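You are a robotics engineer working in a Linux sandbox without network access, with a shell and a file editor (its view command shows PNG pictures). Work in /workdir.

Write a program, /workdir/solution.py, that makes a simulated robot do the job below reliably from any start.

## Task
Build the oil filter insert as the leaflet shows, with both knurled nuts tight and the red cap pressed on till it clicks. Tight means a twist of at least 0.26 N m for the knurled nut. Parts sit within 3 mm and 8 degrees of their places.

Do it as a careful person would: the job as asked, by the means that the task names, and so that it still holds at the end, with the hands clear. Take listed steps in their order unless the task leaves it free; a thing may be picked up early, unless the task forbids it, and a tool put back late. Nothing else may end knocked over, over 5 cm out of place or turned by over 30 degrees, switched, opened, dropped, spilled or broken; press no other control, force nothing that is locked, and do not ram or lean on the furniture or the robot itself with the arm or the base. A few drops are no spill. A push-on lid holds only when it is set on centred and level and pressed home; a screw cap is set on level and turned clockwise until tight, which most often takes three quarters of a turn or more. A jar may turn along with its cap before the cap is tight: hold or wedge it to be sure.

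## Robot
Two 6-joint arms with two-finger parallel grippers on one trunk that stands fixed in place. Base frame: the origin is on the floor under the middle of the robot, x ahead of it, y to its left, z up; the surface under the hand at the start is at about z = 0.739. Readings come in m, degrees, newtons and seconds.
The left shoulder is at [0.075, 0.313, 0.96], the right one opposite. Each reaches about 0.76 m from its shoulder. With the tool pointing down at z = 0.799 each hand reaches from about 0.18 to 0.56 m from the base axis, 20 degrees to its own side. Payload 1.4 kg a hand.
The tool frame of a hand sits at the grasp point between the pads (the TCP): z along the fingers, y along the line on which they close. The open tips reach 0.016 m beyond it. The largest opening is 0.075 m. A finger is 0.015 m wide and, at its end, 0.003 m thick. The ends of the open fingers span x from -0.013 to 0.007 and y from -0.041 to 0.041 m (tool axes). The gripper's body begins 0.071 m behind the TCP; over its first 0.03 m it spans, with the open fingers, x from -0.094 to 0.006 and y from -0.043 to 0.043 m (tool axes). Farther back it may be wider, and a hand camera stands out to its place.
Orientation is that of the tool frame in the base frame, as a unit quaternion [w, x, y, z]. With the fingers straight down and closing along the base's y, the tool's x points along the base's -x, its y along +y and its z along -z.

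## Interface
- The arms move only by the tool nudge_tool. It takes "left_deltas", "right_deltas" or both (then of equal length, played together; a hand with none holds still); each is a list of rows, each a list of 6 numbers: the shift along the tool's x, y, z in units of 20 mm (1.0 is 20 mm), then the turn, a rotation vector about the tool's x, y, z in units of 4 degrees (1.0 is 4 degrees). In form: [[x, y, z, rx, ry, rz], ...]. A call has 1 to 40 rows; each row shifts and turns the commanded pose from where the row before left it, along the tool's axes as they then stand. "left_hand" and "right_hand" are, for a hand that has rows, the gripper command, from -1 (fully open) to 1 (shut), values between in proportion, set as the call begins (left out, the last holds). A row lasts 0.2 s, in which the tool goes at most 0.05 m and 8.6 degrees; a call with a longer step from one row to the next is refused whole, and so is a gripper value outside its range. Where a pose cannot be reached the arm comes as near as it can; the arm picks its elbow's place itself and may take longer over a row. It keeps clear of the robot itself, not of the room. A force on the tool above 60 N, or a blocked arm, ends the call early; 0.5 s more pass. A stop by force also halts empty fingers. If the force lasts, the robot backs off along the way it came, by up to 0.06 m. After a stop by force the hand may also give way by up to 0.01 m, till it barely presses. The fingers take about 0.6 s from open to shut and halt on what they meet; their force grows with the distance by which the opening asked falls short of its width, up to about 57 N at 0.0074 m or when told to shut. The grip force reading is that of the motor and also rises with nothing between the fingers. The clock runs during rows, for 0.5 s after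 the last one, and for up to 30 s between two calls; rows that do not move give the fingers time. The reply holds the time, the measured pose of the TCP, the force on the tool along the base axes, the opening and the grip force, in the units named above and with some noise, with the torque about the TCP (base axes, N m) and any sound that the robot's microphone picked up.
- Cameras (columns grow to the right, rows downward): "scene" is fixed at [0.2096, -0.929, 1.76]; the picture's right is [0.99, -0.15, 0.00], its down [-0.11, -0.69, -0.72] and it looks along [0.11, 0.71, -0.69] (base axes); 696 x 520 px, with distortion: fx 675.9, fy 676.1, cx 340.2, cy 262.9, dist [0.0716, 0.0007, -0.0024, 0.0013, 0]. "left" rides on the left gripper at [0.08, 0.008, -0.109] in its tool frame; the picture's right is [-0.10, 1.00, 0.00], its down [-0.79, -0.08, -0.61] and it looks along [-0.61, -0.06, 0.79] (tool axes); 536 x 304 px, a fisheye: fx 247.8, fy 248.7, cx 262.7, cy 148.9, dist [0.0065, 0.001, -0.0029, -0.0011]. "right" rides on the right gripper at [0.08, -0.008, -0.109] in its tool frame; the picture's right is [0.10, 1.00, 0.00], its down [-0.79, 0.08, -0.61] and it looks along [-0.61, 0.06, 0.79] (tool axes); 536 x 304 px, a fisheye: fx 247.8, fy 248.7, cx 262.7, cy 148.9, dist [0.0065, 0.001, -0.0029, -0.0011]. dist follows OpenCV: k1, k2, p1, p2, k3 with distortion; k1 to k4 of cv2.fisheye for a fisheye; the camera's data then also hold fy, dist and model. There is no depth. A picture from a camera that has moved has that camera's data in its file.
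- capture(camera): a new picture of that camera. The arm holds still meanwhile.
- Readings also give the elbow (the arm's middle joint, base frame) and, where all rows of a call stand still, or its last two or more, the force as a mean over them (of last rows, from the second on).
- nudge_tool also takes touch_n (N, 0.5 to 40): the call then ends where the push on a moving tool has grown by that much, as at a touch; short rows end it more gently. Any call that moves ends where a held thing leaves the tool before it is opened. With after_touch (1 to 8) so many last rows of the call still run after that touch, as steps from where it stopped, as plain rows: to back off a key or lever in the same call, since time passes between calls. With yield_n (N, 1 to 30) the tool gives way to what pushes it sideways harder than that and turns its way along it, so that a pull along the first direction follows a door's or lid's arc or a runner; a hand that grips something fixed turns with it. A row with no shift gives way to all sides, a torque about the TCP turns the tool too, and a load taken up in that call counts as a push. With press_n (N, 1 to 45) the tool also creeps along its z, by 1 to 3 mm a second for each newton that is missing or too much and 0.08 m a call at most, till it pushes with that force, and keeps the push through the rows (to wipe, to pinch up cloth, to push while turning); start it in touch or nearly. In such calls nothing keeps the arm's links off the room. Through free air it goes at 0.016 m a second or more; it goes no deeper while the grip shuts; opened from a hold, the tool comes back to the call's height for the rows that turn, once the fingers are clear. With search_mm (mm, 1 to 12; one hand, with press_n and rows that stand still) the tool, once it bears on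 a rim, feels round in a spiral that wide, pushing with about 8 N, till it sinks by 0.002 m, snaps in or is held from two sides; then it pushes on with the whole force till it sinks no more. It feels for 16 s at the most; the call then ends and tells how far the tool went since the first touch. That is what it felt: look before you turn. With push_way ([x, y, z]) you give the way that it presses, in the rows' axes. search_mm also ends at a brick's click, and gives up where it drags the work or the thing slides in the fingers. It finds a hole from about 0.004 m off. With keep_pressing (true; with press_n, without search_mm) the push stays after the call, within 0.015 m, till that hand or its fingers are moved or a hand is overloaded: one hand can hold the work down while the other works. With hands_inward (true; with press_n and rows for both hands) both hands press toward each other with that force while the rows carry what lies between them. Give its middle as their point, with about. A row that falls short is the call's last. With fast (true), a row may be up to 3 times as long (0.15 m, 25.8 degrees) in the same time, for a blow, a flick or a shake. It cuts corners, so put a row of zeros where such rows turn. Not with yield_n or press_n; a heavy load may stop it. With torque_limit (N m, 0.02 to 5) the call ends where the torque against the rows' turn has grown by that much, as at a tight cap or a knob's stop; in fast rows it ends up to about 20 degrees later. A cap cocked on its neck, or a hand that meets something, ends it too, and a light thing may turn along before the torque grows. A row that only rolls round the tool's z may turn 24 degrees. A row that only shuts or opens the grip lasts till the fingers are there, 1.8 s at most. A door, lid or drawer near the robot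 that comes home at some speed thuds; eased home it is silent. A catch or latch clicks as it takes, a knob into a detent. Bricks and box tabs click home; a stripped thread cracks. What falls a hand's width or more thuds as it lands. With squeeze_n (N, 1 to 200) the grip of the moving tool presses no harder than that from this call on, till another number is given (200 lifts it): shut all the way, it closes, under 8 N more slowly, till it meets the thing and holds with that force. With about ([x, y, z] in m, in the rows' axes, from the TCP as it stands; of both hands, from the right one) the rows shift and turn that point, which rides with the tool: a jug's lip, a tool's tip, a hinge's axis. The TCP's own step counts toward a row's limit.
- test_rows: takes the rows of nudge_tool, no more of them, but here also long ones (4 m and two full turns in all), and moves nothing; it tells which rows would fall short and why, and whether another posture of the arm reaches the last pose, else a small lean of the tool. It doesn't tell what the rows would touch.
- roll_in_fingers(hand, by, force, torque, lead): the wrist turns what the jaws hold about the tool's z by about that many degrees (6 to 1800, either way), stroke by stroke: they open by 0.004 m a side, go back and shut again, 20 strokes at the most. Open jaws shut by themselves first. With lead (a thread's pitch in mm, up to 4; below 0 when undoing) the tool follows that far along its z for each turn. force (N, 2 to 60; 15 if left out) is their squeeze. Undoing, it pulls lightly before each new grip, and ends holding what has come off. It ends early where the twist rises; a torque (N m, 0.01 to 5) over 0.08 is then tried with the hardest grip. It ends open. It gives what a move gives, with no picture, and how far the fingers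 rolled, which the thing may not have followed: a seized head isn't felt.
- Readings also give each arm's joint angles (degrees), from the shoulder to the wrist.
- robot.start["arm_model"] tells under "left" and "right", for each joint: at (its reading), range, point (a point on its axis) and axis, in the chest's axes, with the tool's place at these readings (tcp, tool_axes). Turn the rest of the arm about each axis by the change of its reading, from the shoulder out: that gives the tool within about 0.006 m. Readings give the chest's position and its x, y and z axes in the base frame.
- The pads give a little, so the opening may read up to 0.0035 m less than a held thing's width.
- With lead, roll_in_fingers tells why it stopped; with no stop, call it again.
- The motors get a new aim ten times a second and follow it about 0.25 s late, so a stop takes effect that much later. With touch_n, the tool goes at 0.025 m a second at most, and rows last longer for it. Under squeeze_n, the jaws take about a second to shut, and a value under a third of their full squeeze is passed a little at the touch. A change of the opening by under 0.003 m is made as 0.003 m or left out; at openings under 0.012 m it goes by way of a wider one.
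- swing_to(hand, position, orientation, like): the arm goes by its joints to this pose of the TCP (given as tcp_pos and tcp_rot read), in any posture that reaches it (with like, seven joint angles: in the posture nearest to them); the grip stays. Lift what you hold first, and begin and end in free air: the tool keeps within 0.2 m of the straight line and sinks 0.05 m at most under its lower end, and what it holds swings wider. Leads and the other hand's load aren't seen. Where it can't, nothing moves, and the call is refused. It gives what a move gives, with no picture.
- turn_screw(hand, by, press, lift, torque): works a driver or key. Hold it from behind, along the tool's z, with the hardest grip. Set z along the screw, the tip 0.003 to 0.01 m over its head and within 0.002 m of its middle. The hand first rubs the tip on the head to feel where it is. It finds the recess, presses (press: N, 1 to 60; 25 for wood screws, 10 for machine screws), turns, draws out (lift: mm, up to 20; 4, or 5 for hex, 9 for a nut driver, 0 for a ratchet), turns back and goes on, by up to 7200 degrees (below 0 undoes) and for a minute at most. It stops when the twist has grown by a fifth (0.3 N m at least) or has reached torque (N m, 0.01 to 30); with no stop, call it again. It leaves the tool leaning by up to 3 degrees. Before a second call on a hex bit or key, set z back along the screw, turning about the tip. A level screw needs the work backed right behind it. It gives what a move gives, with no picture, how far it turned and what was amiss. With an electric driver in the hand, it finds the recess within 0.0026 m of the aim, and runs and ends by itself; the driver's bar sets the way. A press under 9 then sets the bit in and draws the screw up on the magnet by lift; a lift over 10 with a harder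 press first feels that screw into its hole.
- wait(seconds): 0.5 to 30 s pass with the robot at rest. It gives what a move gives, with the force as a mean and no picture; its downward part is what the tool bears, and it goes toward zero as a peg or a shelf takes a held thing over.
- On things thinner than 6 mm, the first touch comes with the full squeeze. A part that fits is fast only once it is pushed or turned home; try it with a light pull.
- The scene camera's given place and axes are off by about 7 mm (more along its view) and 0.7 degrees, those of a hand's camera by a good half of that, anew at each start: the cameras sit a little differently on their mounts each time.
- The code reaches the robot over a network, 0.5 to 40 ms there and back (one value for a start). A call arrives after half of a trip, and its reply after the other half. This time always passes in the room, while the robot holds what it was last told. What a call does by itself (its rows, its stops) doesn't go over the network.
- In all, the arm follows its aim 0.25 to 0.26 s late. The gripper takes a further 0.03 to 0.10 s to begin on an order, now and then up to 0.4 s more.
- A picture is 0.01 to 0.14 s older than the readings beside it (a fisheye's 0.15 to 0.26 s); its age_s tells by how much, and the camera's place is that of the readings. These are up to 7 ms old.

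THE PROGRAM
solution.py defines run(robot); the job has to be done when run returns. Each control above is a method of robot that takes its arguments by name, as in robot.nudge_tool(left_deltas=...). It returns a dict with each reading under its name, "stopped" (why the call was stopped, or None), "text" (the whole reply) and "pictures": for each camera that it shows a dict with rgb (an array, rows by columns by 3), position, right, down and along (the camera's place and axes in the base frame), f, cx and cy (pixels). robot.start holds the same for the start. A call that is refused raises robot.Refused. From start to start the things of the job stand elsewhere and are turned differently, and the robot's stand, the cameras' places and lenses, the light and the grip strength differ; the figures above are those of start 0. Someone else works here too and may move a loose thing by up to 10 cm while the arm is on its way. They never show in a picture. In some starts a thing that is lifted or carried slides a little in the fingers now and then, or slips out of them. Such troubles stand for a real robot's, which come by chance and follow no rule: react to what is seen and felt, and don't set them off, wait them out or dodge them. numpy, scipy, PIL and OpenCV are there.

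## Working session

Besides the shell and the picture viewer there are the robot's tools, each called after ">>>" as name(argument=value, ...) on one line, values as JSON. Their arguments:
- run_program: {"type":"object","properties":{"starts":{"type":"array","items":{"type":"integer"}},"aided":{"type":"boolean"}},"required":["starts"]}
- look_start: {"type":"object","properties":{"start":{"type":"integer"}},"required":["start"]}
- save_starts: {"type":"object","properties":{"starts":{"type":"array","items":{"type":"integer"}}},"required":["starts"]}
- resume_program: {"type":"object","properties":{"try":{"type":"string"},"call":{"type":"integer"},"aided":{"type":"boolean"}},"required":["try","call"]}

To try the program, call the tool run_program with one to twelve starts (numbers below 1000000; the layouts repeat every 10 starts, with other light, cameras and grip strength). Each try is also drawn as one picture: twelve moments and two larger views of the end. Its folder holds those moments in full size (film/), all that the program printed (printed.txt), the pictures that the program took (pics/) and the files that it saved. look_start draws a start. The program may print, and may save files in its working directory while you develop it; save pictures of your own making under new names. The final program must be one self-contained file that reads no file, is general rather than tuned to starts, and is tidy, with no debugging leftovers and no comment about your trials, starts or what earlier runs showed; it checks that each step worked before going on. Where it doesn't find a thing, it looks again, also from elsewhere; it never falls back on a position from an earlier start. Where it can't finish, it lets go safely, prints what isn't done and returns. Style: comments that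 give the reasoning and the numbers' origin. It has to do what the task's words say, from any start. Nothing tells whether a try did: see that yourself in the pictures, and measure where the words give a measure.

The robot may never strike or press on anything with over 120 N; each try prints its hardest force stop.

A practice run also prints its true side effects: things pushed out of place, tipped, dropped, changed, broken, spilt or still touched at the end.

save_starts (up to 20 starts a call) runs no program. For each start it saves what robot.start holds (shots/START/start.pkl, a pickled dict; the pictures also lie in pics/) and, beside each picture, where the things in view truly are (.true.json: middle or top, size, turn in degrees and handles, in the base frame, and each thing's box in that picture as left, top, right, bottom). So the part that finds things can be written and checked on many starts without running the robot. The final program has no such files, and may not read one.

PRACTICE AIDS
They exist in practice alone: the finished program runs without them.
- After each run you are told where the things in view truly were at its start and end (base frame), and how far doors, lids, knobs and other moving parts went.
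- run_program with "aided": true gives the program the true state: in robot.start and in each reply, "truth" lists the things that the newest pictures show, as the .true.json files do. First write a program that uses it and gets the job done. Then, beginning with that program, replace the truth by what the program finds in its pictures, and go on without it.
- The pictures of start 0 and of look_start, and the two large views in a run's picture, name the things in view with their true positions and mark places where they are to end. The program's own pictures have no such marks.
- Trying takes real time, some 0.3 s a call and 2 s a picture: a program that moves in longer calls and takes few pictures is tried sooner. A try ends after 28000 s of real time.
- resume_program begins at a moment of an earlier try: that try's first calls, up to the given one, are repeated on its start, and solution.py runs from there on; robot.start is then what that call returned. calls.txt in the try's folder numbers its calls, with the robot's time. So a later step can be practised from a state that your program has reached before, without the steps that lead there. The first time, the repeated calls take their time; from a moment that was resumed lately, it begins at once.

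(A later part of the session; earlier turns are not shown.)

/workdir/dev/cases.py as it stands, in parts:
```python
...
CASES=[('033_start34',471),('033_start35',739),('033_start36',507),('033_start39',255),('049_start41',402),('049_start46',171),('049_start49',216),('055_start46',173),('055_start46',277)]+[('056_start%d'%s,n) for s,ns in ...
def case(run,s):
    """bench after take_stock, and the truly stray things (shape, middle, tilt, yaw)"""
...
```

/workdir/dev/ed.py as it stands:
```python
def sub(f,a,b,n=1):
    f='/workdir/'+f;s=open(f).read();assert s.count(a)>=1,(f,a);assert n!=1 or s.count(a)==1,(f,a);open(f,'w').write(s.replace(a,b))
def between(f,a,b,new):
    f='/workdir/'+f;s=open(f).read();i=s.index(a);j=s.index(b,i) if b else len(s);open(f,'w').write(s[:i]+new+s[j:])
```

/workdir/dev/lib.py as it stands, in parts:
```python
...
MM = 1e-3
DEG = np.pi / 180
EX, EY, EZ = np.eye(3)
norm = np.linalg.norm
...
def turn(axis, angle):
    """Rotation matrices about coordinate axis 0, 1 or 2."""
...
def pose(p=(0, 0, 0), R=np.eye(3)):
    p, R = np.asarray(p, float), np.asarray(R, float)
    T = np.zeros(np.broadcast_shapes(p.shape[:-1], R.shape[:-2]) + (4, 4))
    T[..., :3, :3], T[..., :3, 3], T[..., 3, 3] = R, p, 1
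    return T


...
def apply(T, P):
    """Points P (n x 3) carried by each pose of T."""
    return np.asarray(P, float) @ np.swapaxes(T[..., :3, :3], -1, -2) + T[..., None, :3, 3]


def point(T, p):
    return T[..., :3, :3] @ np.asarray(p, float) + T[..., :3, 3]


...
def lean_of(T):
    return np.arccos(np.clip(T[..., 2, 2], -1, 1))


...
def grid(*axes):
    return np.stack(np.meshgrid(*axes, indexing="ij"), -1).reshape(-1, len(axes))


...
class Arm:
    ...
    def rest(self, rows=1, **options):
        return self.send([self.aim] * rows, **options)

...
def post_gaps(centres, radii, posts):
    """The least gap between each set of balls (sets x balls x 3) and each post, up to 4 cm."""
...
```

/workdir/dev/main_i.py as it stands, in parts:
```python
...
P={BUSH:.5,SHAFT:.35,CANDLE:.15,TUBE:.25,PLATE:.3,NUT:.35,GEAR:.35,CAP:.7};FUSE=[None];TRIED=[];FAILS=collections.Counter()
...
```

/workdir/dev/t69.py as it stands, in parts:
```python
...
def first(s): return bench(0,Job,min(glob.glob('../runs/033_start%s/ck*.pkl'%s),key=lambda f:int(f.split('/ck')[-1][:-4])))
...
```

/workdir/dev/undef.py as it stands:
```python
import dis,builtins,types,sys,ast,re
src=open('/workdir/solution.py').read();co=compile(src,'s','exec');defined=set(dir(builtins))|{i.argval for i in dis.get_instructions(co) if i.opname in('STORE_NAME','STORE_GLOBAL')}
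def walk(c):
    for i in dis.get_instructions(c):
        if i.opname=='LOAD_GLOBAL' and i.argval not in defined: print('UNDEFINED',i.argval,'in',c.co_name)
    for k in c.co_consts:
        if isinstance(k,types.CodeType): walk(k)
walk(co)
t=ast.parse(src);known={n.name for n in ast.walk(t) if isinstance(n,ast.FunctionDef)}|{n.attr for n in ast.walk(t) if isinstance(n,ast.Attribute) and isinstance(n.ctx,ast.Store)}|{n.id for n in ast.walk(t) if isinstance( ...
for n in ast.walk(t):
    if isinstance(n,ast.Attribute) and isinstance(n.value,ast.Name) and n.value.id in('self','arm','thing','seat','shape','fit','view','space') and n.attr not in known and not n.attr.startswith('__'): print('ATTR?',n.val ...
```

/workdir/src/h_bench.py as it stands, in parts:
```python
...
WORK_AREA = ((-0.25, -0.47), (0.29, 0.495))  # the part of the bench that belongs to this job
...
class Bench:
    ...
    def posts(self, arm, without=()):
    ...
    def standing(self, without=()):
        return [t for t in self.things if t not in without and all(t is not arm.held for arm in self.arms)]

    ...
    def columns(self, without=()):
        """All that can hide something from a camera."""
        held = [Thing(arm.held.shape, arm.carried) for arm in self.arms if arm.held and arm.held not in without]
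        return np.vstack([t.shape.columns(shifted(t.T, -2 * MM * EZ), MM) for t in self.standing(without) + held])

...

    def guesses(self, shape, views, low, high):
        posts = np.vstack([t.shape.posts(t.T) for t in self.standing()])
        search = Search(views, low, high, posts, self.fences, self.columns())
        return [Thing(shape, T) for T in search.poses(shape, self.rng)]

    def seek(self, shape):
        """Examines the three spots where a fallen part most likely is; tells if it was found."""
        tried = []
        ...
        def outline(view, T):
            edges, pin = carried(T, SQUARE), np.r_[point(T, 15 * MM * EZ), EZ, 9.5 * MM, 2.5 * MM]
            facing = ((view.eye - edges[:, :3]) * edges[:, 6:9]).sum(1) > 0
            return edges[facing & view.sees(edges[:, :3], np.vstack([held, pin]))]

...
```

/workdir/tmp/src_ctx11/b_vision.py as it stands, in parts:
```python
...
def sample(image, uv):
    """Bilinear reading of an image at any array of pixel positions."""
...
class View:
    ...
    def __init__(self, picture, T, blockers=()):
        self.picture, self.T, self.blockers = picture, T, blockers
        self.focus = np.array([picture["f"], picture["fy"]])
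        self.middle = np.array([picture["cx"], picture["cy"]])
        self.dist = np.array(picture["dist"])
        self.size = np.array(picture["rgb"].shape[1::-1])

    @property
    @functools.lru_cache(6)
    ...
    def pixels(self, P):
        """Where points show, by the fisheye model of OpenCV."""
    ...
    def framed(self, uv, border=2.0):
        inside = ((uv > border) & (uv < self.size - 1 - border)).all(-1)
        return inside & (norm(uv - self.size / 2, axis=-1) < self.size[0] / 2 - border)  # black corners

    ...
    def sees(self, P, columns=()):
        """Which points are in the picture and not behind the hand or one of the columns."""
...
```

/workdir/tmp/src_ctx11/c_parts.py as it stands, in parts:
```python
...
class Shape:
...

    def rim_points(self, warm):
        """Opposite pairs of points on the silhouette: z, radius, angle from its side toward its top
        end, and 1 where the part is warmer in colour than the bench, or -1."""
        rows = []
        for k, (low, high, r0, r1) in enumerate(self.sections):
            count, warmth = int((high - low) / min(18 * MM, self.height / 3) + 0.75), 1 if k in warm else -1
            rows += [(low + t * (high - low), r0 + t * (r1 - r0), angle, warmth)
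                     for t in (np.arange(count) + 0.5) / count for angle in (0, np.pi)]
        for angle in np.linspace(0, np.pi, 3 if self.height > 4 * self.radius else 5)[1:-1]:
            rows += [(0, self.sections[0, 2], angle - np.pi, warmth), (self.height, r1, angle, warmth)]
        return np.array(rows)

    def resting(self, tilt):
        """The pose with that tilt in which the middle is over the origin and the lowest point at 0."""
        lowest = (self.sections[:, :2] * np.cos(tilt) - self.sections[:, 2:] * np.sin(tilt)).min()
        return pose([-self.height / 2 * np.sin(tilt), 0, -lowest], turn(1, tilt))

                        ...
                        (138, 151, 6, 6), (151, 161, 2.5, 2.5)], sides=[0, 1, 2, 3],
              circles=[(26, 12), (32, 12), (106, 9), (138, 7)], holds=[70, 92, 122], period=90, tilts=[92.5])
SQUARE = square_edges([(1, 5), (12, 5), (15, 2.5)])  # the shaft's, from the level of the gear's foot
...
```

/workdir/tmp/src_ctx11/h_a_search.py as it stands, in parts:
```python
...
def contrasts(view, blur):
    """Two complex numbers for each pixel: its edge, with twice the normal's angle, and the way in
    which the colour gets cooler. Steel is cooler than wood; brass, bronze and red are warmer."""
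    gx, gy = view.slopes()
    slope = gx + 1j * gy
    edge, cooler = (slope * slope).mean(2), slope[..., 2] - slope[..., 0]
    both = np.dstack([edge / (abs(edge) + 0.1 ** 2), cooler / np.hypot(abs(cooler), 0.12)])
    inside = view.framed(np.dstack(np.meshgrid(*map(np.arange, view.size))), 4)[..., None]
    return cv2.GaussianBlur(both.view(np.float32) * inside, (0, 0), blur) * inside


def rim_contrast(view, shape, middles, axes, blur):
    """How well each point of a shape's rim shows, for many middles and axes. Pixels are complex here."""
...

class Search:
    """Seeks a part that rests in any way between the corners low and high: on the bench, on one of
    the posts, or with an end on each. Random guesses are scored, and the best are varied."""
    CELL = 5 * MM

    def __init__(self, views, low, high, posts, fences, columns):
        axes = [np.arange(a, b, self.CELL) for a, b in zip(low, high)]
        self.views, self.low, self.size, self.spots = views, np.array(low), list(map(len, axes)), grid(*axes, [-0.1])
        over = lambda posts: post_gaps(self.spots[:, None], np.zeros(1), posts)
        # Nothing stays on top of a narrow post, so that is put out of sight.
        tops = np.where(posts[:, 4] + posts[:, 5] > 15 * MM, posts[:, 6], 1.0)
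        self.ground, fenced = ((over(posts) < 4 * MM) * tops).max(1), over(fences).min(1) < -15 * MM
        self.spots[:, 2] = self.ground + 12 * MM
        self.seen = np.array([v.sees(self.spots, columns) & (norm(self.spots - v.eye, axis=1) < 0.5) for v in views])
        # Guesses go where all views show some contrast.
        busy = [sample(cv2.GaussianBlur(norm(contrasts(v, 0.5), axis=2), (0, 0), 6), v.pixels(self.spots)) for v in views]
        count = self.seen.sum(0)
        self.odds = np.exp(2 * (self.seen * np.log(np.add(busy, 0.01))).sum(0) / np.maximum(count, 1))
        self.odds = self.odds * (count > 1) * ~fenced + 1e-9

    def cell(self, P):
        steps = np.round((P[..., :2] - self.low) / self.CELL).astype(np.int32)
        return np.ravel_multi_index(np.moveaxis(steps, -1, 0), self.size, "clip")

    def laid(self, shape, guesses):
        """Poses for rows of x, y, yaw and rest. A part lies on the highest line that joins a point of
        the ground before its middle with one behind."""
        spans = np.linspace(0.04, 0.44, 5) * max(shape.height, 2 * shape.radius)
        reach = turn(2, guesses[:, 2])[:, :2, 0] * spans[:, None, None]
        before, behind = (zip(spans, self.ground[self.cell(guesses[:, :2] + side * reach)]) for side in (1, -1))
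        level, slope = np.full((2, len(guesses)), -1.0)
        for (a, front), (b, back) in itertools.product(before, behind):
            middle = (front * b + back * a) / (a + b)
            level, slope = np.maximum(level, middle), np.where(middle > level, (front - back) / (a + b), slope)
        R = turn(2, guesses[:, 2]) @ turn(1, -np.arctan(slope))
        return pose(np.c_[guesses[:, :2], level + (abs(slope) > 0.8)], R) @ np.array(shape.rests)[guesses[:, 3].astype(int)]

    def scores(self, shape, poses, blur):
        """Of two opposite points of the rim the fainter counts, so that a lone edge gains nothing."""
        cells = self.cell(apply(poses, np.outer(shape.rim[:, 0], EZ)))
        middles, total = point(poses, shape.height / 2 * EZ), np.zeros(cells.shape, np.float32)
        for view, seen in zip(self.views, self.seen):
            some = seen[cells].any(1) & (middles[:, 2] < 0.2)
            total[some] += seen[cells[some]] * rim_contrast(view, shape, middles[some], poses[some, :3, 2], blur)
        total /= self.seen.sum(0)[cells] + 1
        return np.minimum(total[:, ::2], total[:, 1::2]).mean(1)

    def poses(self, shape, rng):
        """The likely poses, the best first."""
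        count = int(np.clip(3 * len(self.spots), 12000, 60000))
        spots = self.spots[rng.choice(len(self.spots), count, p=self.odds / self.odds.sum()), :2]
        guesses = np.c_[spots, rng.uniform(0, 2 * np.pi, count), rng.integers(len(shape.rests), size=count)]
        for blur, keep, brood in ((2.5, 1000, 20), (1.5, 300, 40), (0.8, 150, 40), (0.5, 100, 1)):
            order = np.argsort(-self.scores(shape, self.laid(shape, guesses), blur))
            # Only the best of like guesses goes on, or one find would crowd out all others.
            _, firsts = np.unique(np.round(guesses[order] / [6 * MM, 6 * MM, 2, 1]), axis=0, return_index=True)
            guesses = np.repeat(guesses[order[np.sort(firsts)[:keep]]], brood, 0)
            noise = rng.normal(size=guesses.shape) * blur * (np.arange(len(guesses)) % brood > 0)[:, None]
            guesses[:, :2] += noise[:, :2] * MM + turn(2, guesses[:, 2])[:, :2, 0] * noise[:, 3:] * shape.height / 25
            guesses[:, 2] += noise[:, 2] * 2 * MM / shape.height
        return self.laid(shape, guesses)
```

View /workdir/tmp/m.png

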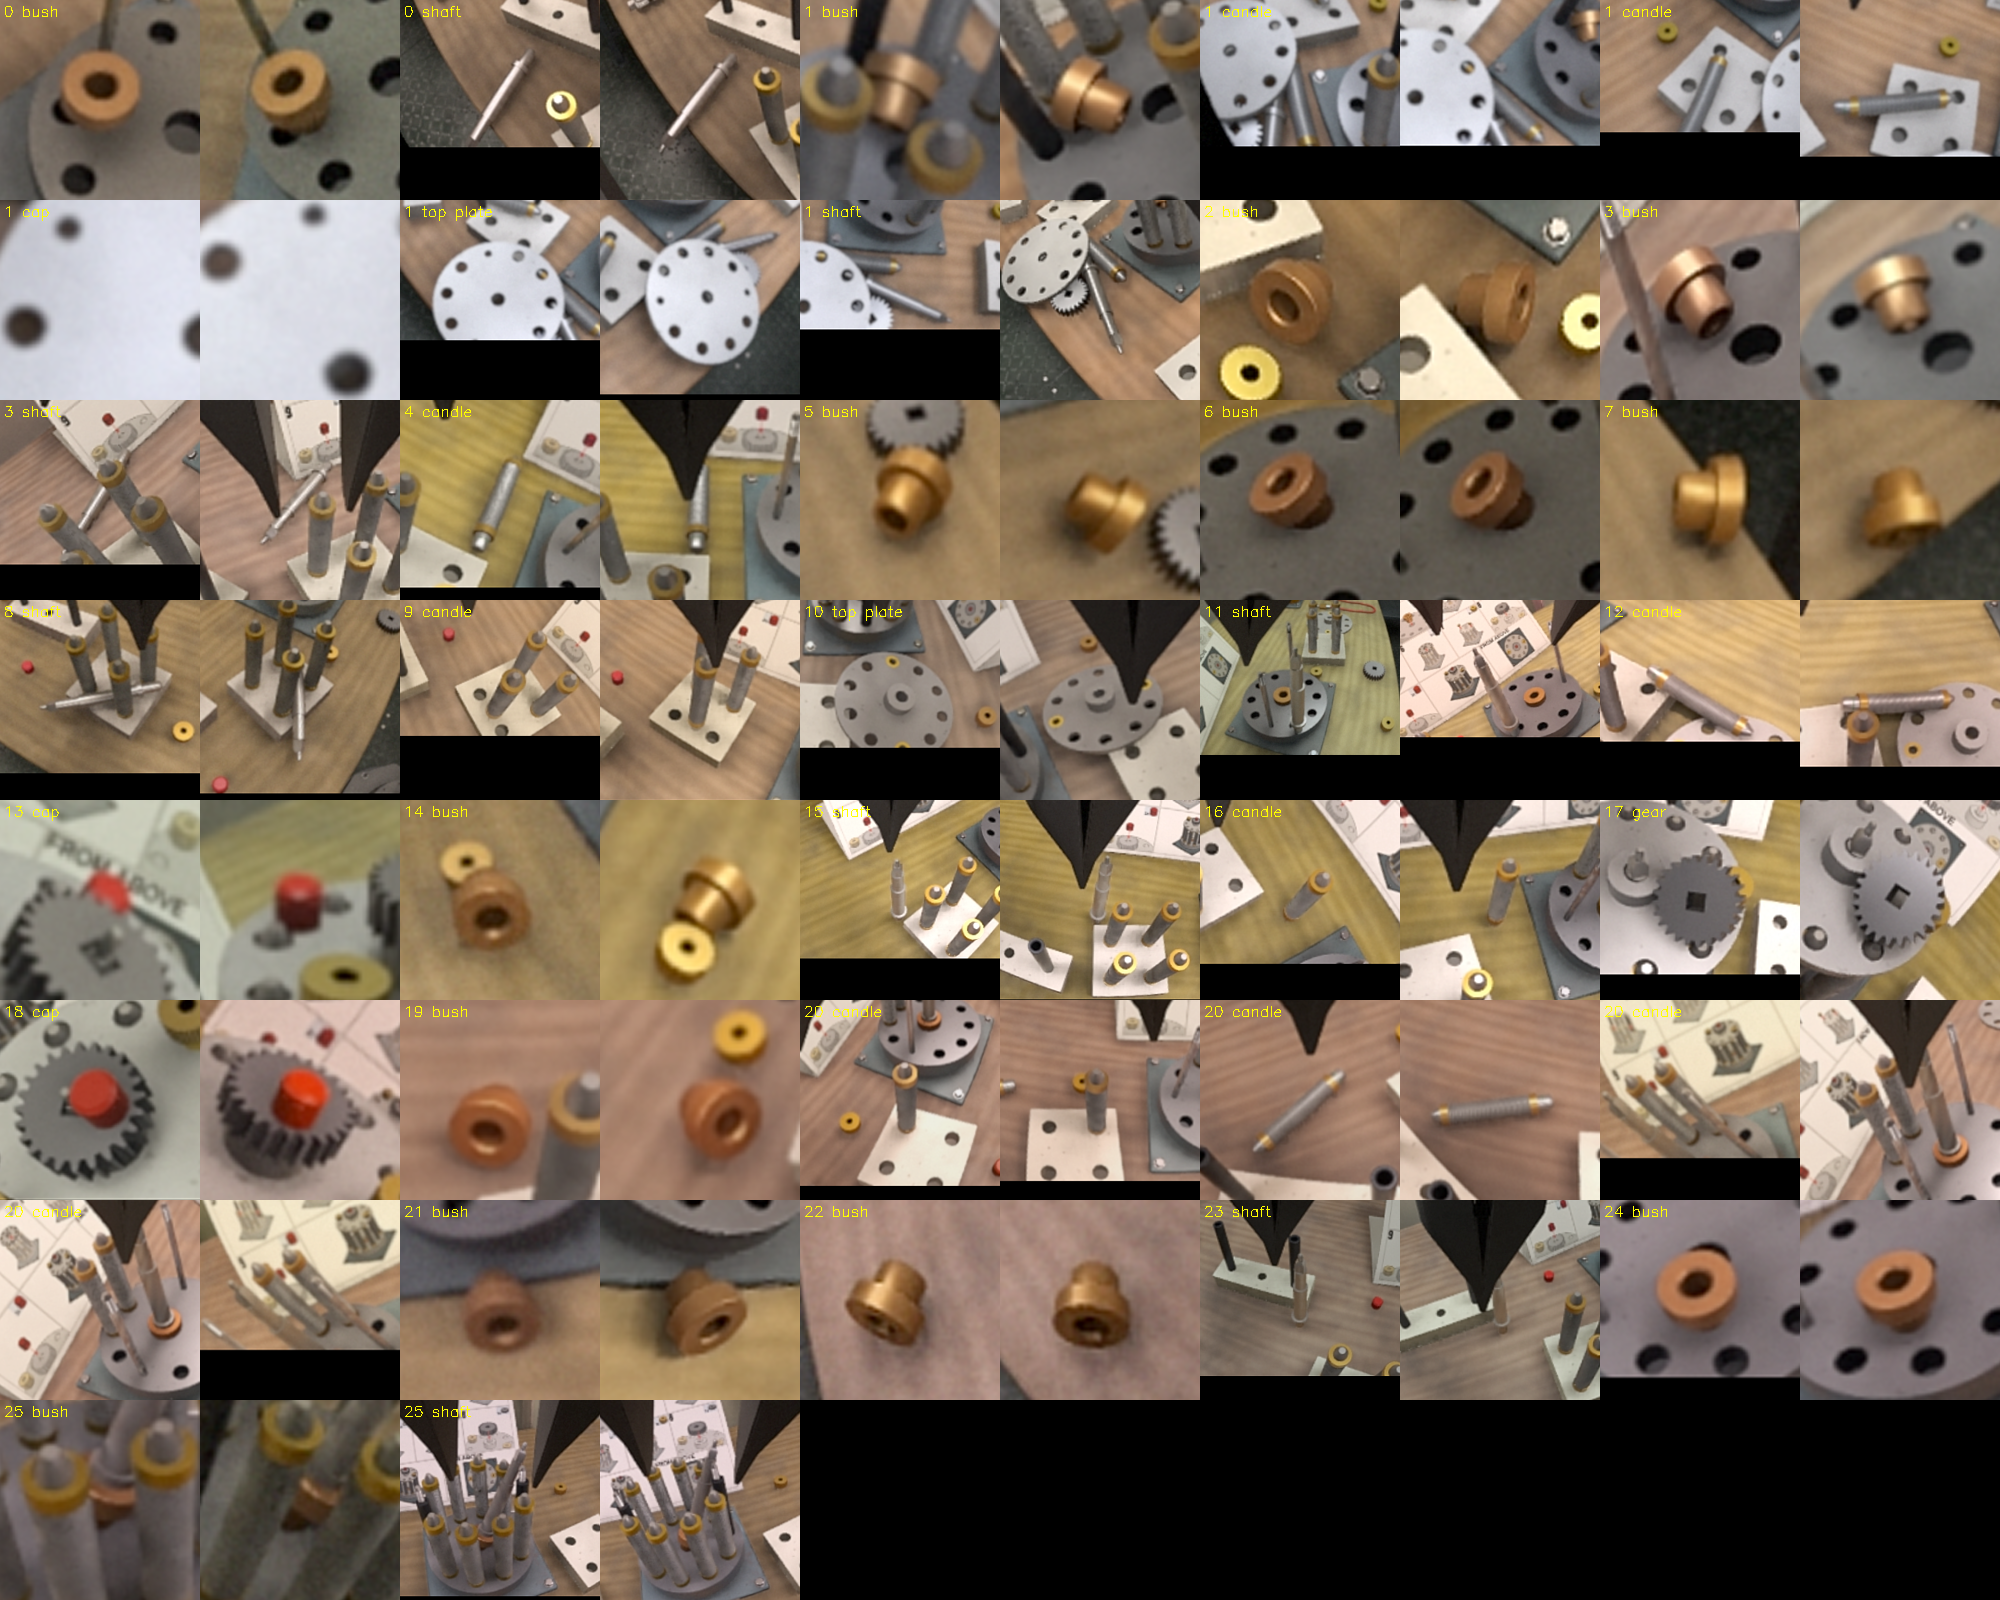

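```bash
cd /workdir/dev && python3 - <<'E'
from ed import *
between('src/c_parts.py','    def rim_points(self, warm):','    def resting(','''    def rim_points(self, warm):
        """Opposite pairs of points on the silhouette: z, radius, angle from its side toward its top
        end, and 1 where the part is warmer in colour than the bench, or -1."""
        rows, slim = [], self.height > 4 * self.radius
        for k, (low, high, r0, r1) in enumerate(self.sections):
            count, warmth = int((high - low) / min(18 * MM, self.height / 3) + 0.75), 1 if k in warm else -1
            rows += [(low + t * (high - low), r0 + t * (r1 - r0), angle, warmth)
                     for t in (np.arange(count) + 0.5) / count for angle in (0, np.pi)]
        foot, head = self.sections[[0, -1] if slim else [self.sections[:, 2].argmax()] * 2]
        for angle in np.linspace(0, np.pi, 3 if slim else 5 + int(self.radius / (13 * MM)))[1:-1]:
            rows += [(foot[0], foot[2], angle - np.pi, warmth), (head[1], head[3], angle, warmth)]
        return np.array(rows)

''')
sub('src/c_parts.py','tilts=[92.5])','tilts=[92.5, 0])')
sub('src/b_vision.py','''        self.size = np.array(picture["rgb"].shape[1::-1])
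''','''        self.size = np.array(picture["rgb"].shape[1::-1])
        self.novel = None  # in a search: 0 for the pixels on the edges of what is known, else 1
''')
sub('src/h_a_search.py','''    inside = view.framed(np.dstack(np.meshgrid(*map(np.arange, view.size))), 4)[..., None]
    return cv2.GaussianBlur(both.view(np.float32) * inside, (0, 0), blur) * inside
''','''    inside = view.framed(np.dstack(np.meshgrid(*map(np.arange, view.size))), 4)[..., None]
    return cv2.GaussianBlur(both.view(np.float32) * inside * view.novel[..., None], (0, 0), blur) * inside
''')
between('src/h_a_search.py','class Search:',None,'''class Search:
    """Seeks a part that rests in any way between the corners low and high: on the bench, on one of
    the posts, with an end on each, or propped up. Random guesses are scored, and the best are varied."""
    CELL = 5 * MM

    def __init__(self, views, low, high, posts, fences, columns):
        axes = [np.arange(a, b, self.CELL) for a, b in zip(low, high)]
        self.views, self.low, self.size, self.spots = views, np.array(low), list(map(len, axes)), grid(*axes, [-0.1])
        over = lambda posts: post_gaps(self.spots[:, None], np.zeros(1), posts)
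        # Nothing stays on top of a narrow post, so that is put out of sight.
        tops = np.where(posts[:, 4] + posts[:, 5] > 15 * MM, posts[:, 6], 1.0)
        self.ground, self.fenced = ((over(posts) < 3 * MM) * tops).max(1), over(fences).min(1) < -5 * MM
        self.spots[:, 2] = self.ground + 12 * MM
        self.seen = np.array([v.sees(self.spots, columns) & (norm(self.spots - v.eye, axis=1) < 0.5) for v in views])
        # Guesses go where all views show some contrast.
        busy = [sample(cv2.GaussianBlur(norm(contrasts(v, 0.5), axis=2), (0, 0), 6), v.pixels(self.spots)) for v in views]
        count = self.seen.sum(0)
        self.odds = np.exp(2 * (self.seen * np.log(np.add(busy, 0.01))).sum(0) / np.maximum(count, 1))
        self.odds = self.odds * (count > 1) * ~self.fenced + 1e-9

    def cell(self, P):
        steps = np.round((P[..., :2] - self.low) / self.CELL).astype(np.int32)
        return np.ravel_multi_index(np.moveaxis(steps, -1, 0), self.size, "clip")

    def laid(self, shape, guesses):
        """Poses for rows of x, y, yaw, rest, and the rise and tilt by which a prop changes that rest.
        A part lies on the highest line that joins a point of the ground before its middle with one behind."""
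        spans = np.linspace(0.04, 0.44, 5) * max(shape.height, 2 * shape.radius)
        reach = turn(2, guesses[:, 2])[:, :2, 0] * spans[:, None, None]
        before, behind = (zip(spans, self.ground[self.cell(guesses[:, :2] + side * reach)]) for side in (1, -1))
        level, slope = np.full((2, len(guesses)), -1.0)
        for (a, front), (b, back) in itertools.product(before, behind):
            middle = (front * b + back * a) / (a + b)
            level, slope = np.maximum(level, middle), np.where(middle > level, (front - back) / (a + b), slope)
        rests = np.array(shape.rests)[guesses[:, 3].astype(int)]
        # One that stands on a small foot, or is propped up, goes by the ground under its middle alone.
        alone = (rests[:, 2, 2] > 0.99) & (shape.height > shape.radius) | (guesses[:, 4] != 0) & (abs(slope) > 0.8)
        level, slope = np.where(alone, self.ground[self.cell(guesses)], level), slope * ~alone
        R = turn(2, guesses[:, 2]) @ turn(1, guesses[:, 5] - np.arctan(slope))
        return pose(np.c_[guesses[:, :2], level + guesses[:, 4] + (abs(slope) > 0.8)], R) @ rests

    def scores(self, shape, poses, blur):
        """Of two opposite points of the rim the fainter counts, so that a lone edge gains nothing."""
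        cells = self.cell(apply(poses, np.outer(shape.rim[:, 0], EZ)))
        middles, total = point(poses, shape.height / 2 * EZ), np.zeros(cells.shape, np.float32)
        possible = (middles[:, 2] > 4 * MM) & (middles[:, 2] < 0.2) & ~self.fenced[self.cell(middles)]
        for view, seen in zip(self.views, self.seen):
            some = seen[cells].any(1) & possible
            total[some] += seen[cells[some]] * rim_contrast(view, shape, middles[some], poses[some, :3, 2], blur)
        total /= self.seen.sum(0)[cells] + 1
        return np.minimum(total[:, ::2], total[:, 1::2]).mean(1)

    def poses(self, shape, rng):
        """The likely poses, the best first."""
        count = int(np.clip(4 * len(self.spots), 24000, 90000))
        spots = self.spots[rng.choice(len(self.spots), count, p=self.odds / self.odds.sum()), :2]
        props = rng.normal(0, [7 * MM, 20 * DEG], (count, 2)) * (rng.random((count, 1)) < 0.5)
        guesses = np.c_[spots, rng.uniform(0, 2 * np.pi, count), rng.integers(len(shape.rests), size=count), props]
        length = max(shape.height, 2 * shape.radius)
        for blur, keep, brood in ((2.5, 1500, 20), (1.5, 400, 40), (0.8, 200, 40), (0.5, 100, 1)):
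            # Being freer, a propped pose fits chance edges better; it has to win by a fifth.
            propped = guesses[:, 4] != 0
            order = np.argsort(-self.scores(shape, self.laid(shape, guesses), blur) / (1 + 0.2 * propped))
            # Only the best of like guesses goes on, or one find would crowd out all others.
            kinds = np.c_[np.round(guesses[:, :4] / [6 * MM, 6 * MM, 2, 1]), propped]
            _, firsts = np.unique(kinds[order], axis=0, return_index=True)
            guesses = np.repeat(guesses[order[np.sort(firsts)[:keep]]], brood, 0)
            noise = rng.normal(size=guesses.shape) * blur * (np.arange(len(guesses)) % brood > 0)[:, None]
            guesses[:, :2] += noise[:, :2] * MM + self.laid(shape, guesses)[:, :2, 2] * noise[:, 3:4] * shape.height / 25
            guesses[:, 2] += noise[:, 2] * 2 * MM / shape.height
            guesses[:, 4:] += noise[:, 4:] * [MM, 2 * MM / length] * (guesses[:, 4:] != 0)
        return self.laid(shape, guesses)
''')
sub('src/h_bench.py','''    def guesses(self, shape, views, low, high):
''','''    def guesses(self, shape, views, low, high):
        """Where the edges that no known thing accounts for suggest a part of this shape."""
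        for view in views:
            edges = np.vstack([t.shape.outline(view, t.T, self.columns([t])) for t in self.standing()])
            dashes = view.pixels(edges[:, None, :3] + edges[:, None, 3:6] * [[-2.5 * MM], [2.5 * MM]])
            view.novel = cv2.polylines(np.ones(view.size[::-1], np.uint8), np.int32(dashes.round()), False, 0, 2)
''')
E
cd .. && dev/build.sh main_i.py && cd dev && cat > t79.py <<'E'
from cases import *
import sys
old=Search.poses
def poses(S,shape,rng): P=old(S,shape,rng);global SCORE;SCORE=S.scores(shape,P,.5);return P
Search.poses=poses
for k in map(int,sys.argv[1:]):
    b,odd=case(*CASES[k])
    for shape in {x[0] for x in odd}:
        C=[x for x in odd if x[0] is shape]
        t0=time.time();G=b.guesses(shape,b.views,*WORK_AREA);keep=[]
        for i,g in enumerate(G):
            if all(norm(g.middle-G[j].middle)>.03 for j in keep): keep.append(i)
        print(k,shape.name,*[x[2] for x in C],'|',*['%.2f@%.0f/%.0f'%(SCORE[i],min(norm(G[i].middle-x[1]) for x in C)*1e3,lean_of(G[i].T)/DEG) for i in keep[:4]],'%.0fs'%(time.time()-t0),flush=True)
import resource;print(resource.getrusage(0).ru_maxrss/1e3)
E
(python3 t79.py 0 2 3 4 5 6 7 8 9 10 11 12 > ../tmp/a.txt 2>&1 & python3 t79.py 13 14 15 16 17 18 19 20 21 22 23 24 25 > ../tmp/b.txt 2>&1; wait); cat ../tmp/a.txt ../tmp/b.txt
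```

```text
2220 solution.py
ATTR? fit any 1692
0 shaft 92 | 0.52@2/92 0.39@31/92 0.34@58/107 0.32@30/92 5s
0 bush 0 | 0.81@7/46 4s
2 bush 68 | 0.71@4/68 4s
3 shaft 92 | 0.46@7/92 0.46@30/92 0.39@42/92 0.36@65/92 5s
3 bush 68 | 0.70@512/90 0.61@3/90 4s
4 candle 90 | 0.78@3/90 0.59@37/64 5s
5 bush 90 | 0.66@4/90 0.54@490/68 0.53@504/90 4s
6 bush 25 | 0.69@12/68 5s
7 bush 90 | 0.58@5/68 0.56@440/90 0.59@474/47 5s
8 shaft 92 | 0.37@3/92 0.38@714/64 0.28@398/92 0.32@300/133 5s
9 candle 0 | 0.49@1/0 0.55@684/66 0.33@216/45 6s
10 top plate 10 | 0.43@4/10 6s
11 shaft 0 | 0.41@544/119 0.34@513/92 0.27@286/92 0.27@125/92 5s
12 candle 102 | 0.52@209/111 0.43@7/80 0.42@25/44 0.34@289/90 5s
305.264
13 cap 0 | 0.72@479/90 0.72@2/90 4s
14 bush 76 | 0.60@11/14 0.36@487/68 4s
15 shaft 0 | 0.65@5/0 0.42@354/140 0.38@736/64 0.31@328/92 5s
16 candle 0 | 0.70@4/0 5s
17 gear 138 | 0.36@484/47 0.31@386/38 0.30@454/24 0.29@341/18 4s
18 cap 0 | 0.63@2/0 0.68@478/99 0.58@329/41 0.57@222/139 4s
19 bush 68 | 0.87@29/127 0.69@301/90 4s
20 candle 0 90 0 0 | 0.87@14/90 5s
21 bush 68 | 0.63@12/166 0.51@494/90 5s
22 bush 90 | 0.77@3/90 0.63@592/90 5s
23 shaft 0 | 0.29@708/92 0.35@187/139 0.33@334/135 0.27@525/92 6s
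24 bush 0 | 0.73@1/0 6s
25 shaft 29 | 0.31@411/89 0.37@436/119 0.25@162/92 0.24@144/92 5s
25 bush 25 | 0.42@511/68 0.47@495/77 0.41@510/82 0.27@449/90 4s
307.172
```

```bash
cd /workdir; ls; wc -l src/*; cat dev/build.sh
```

```text
__pycache__
dev
pics
runs
shots
solution.py
src
start0
tmp
   179 src/a_basics.py
   277 src/b_vision.py
   207 src/c_parts.py
    49 src/d_hand.py
   118 src/e_model.py
   209 src/f_arm.py
   118 src/g_space.py
   103 src/h_a_search.py
   392 src/h_bench.py
    82 src/i_plan.py
   246 src/j_job.py
   168 src/k_job.py
  2148 total
#!/bin/bash
# usage: build.sh [dev main]
cd /workdir; cat src/*.py > dev/lib.py; cp dev/lib.py solution.py
[ -n "$1" ] && cat dev/common.py dev/$1 >> solution.py
python3 -m py_compile solution.py && wc -l solution.py
python3 dev/undef.py
```

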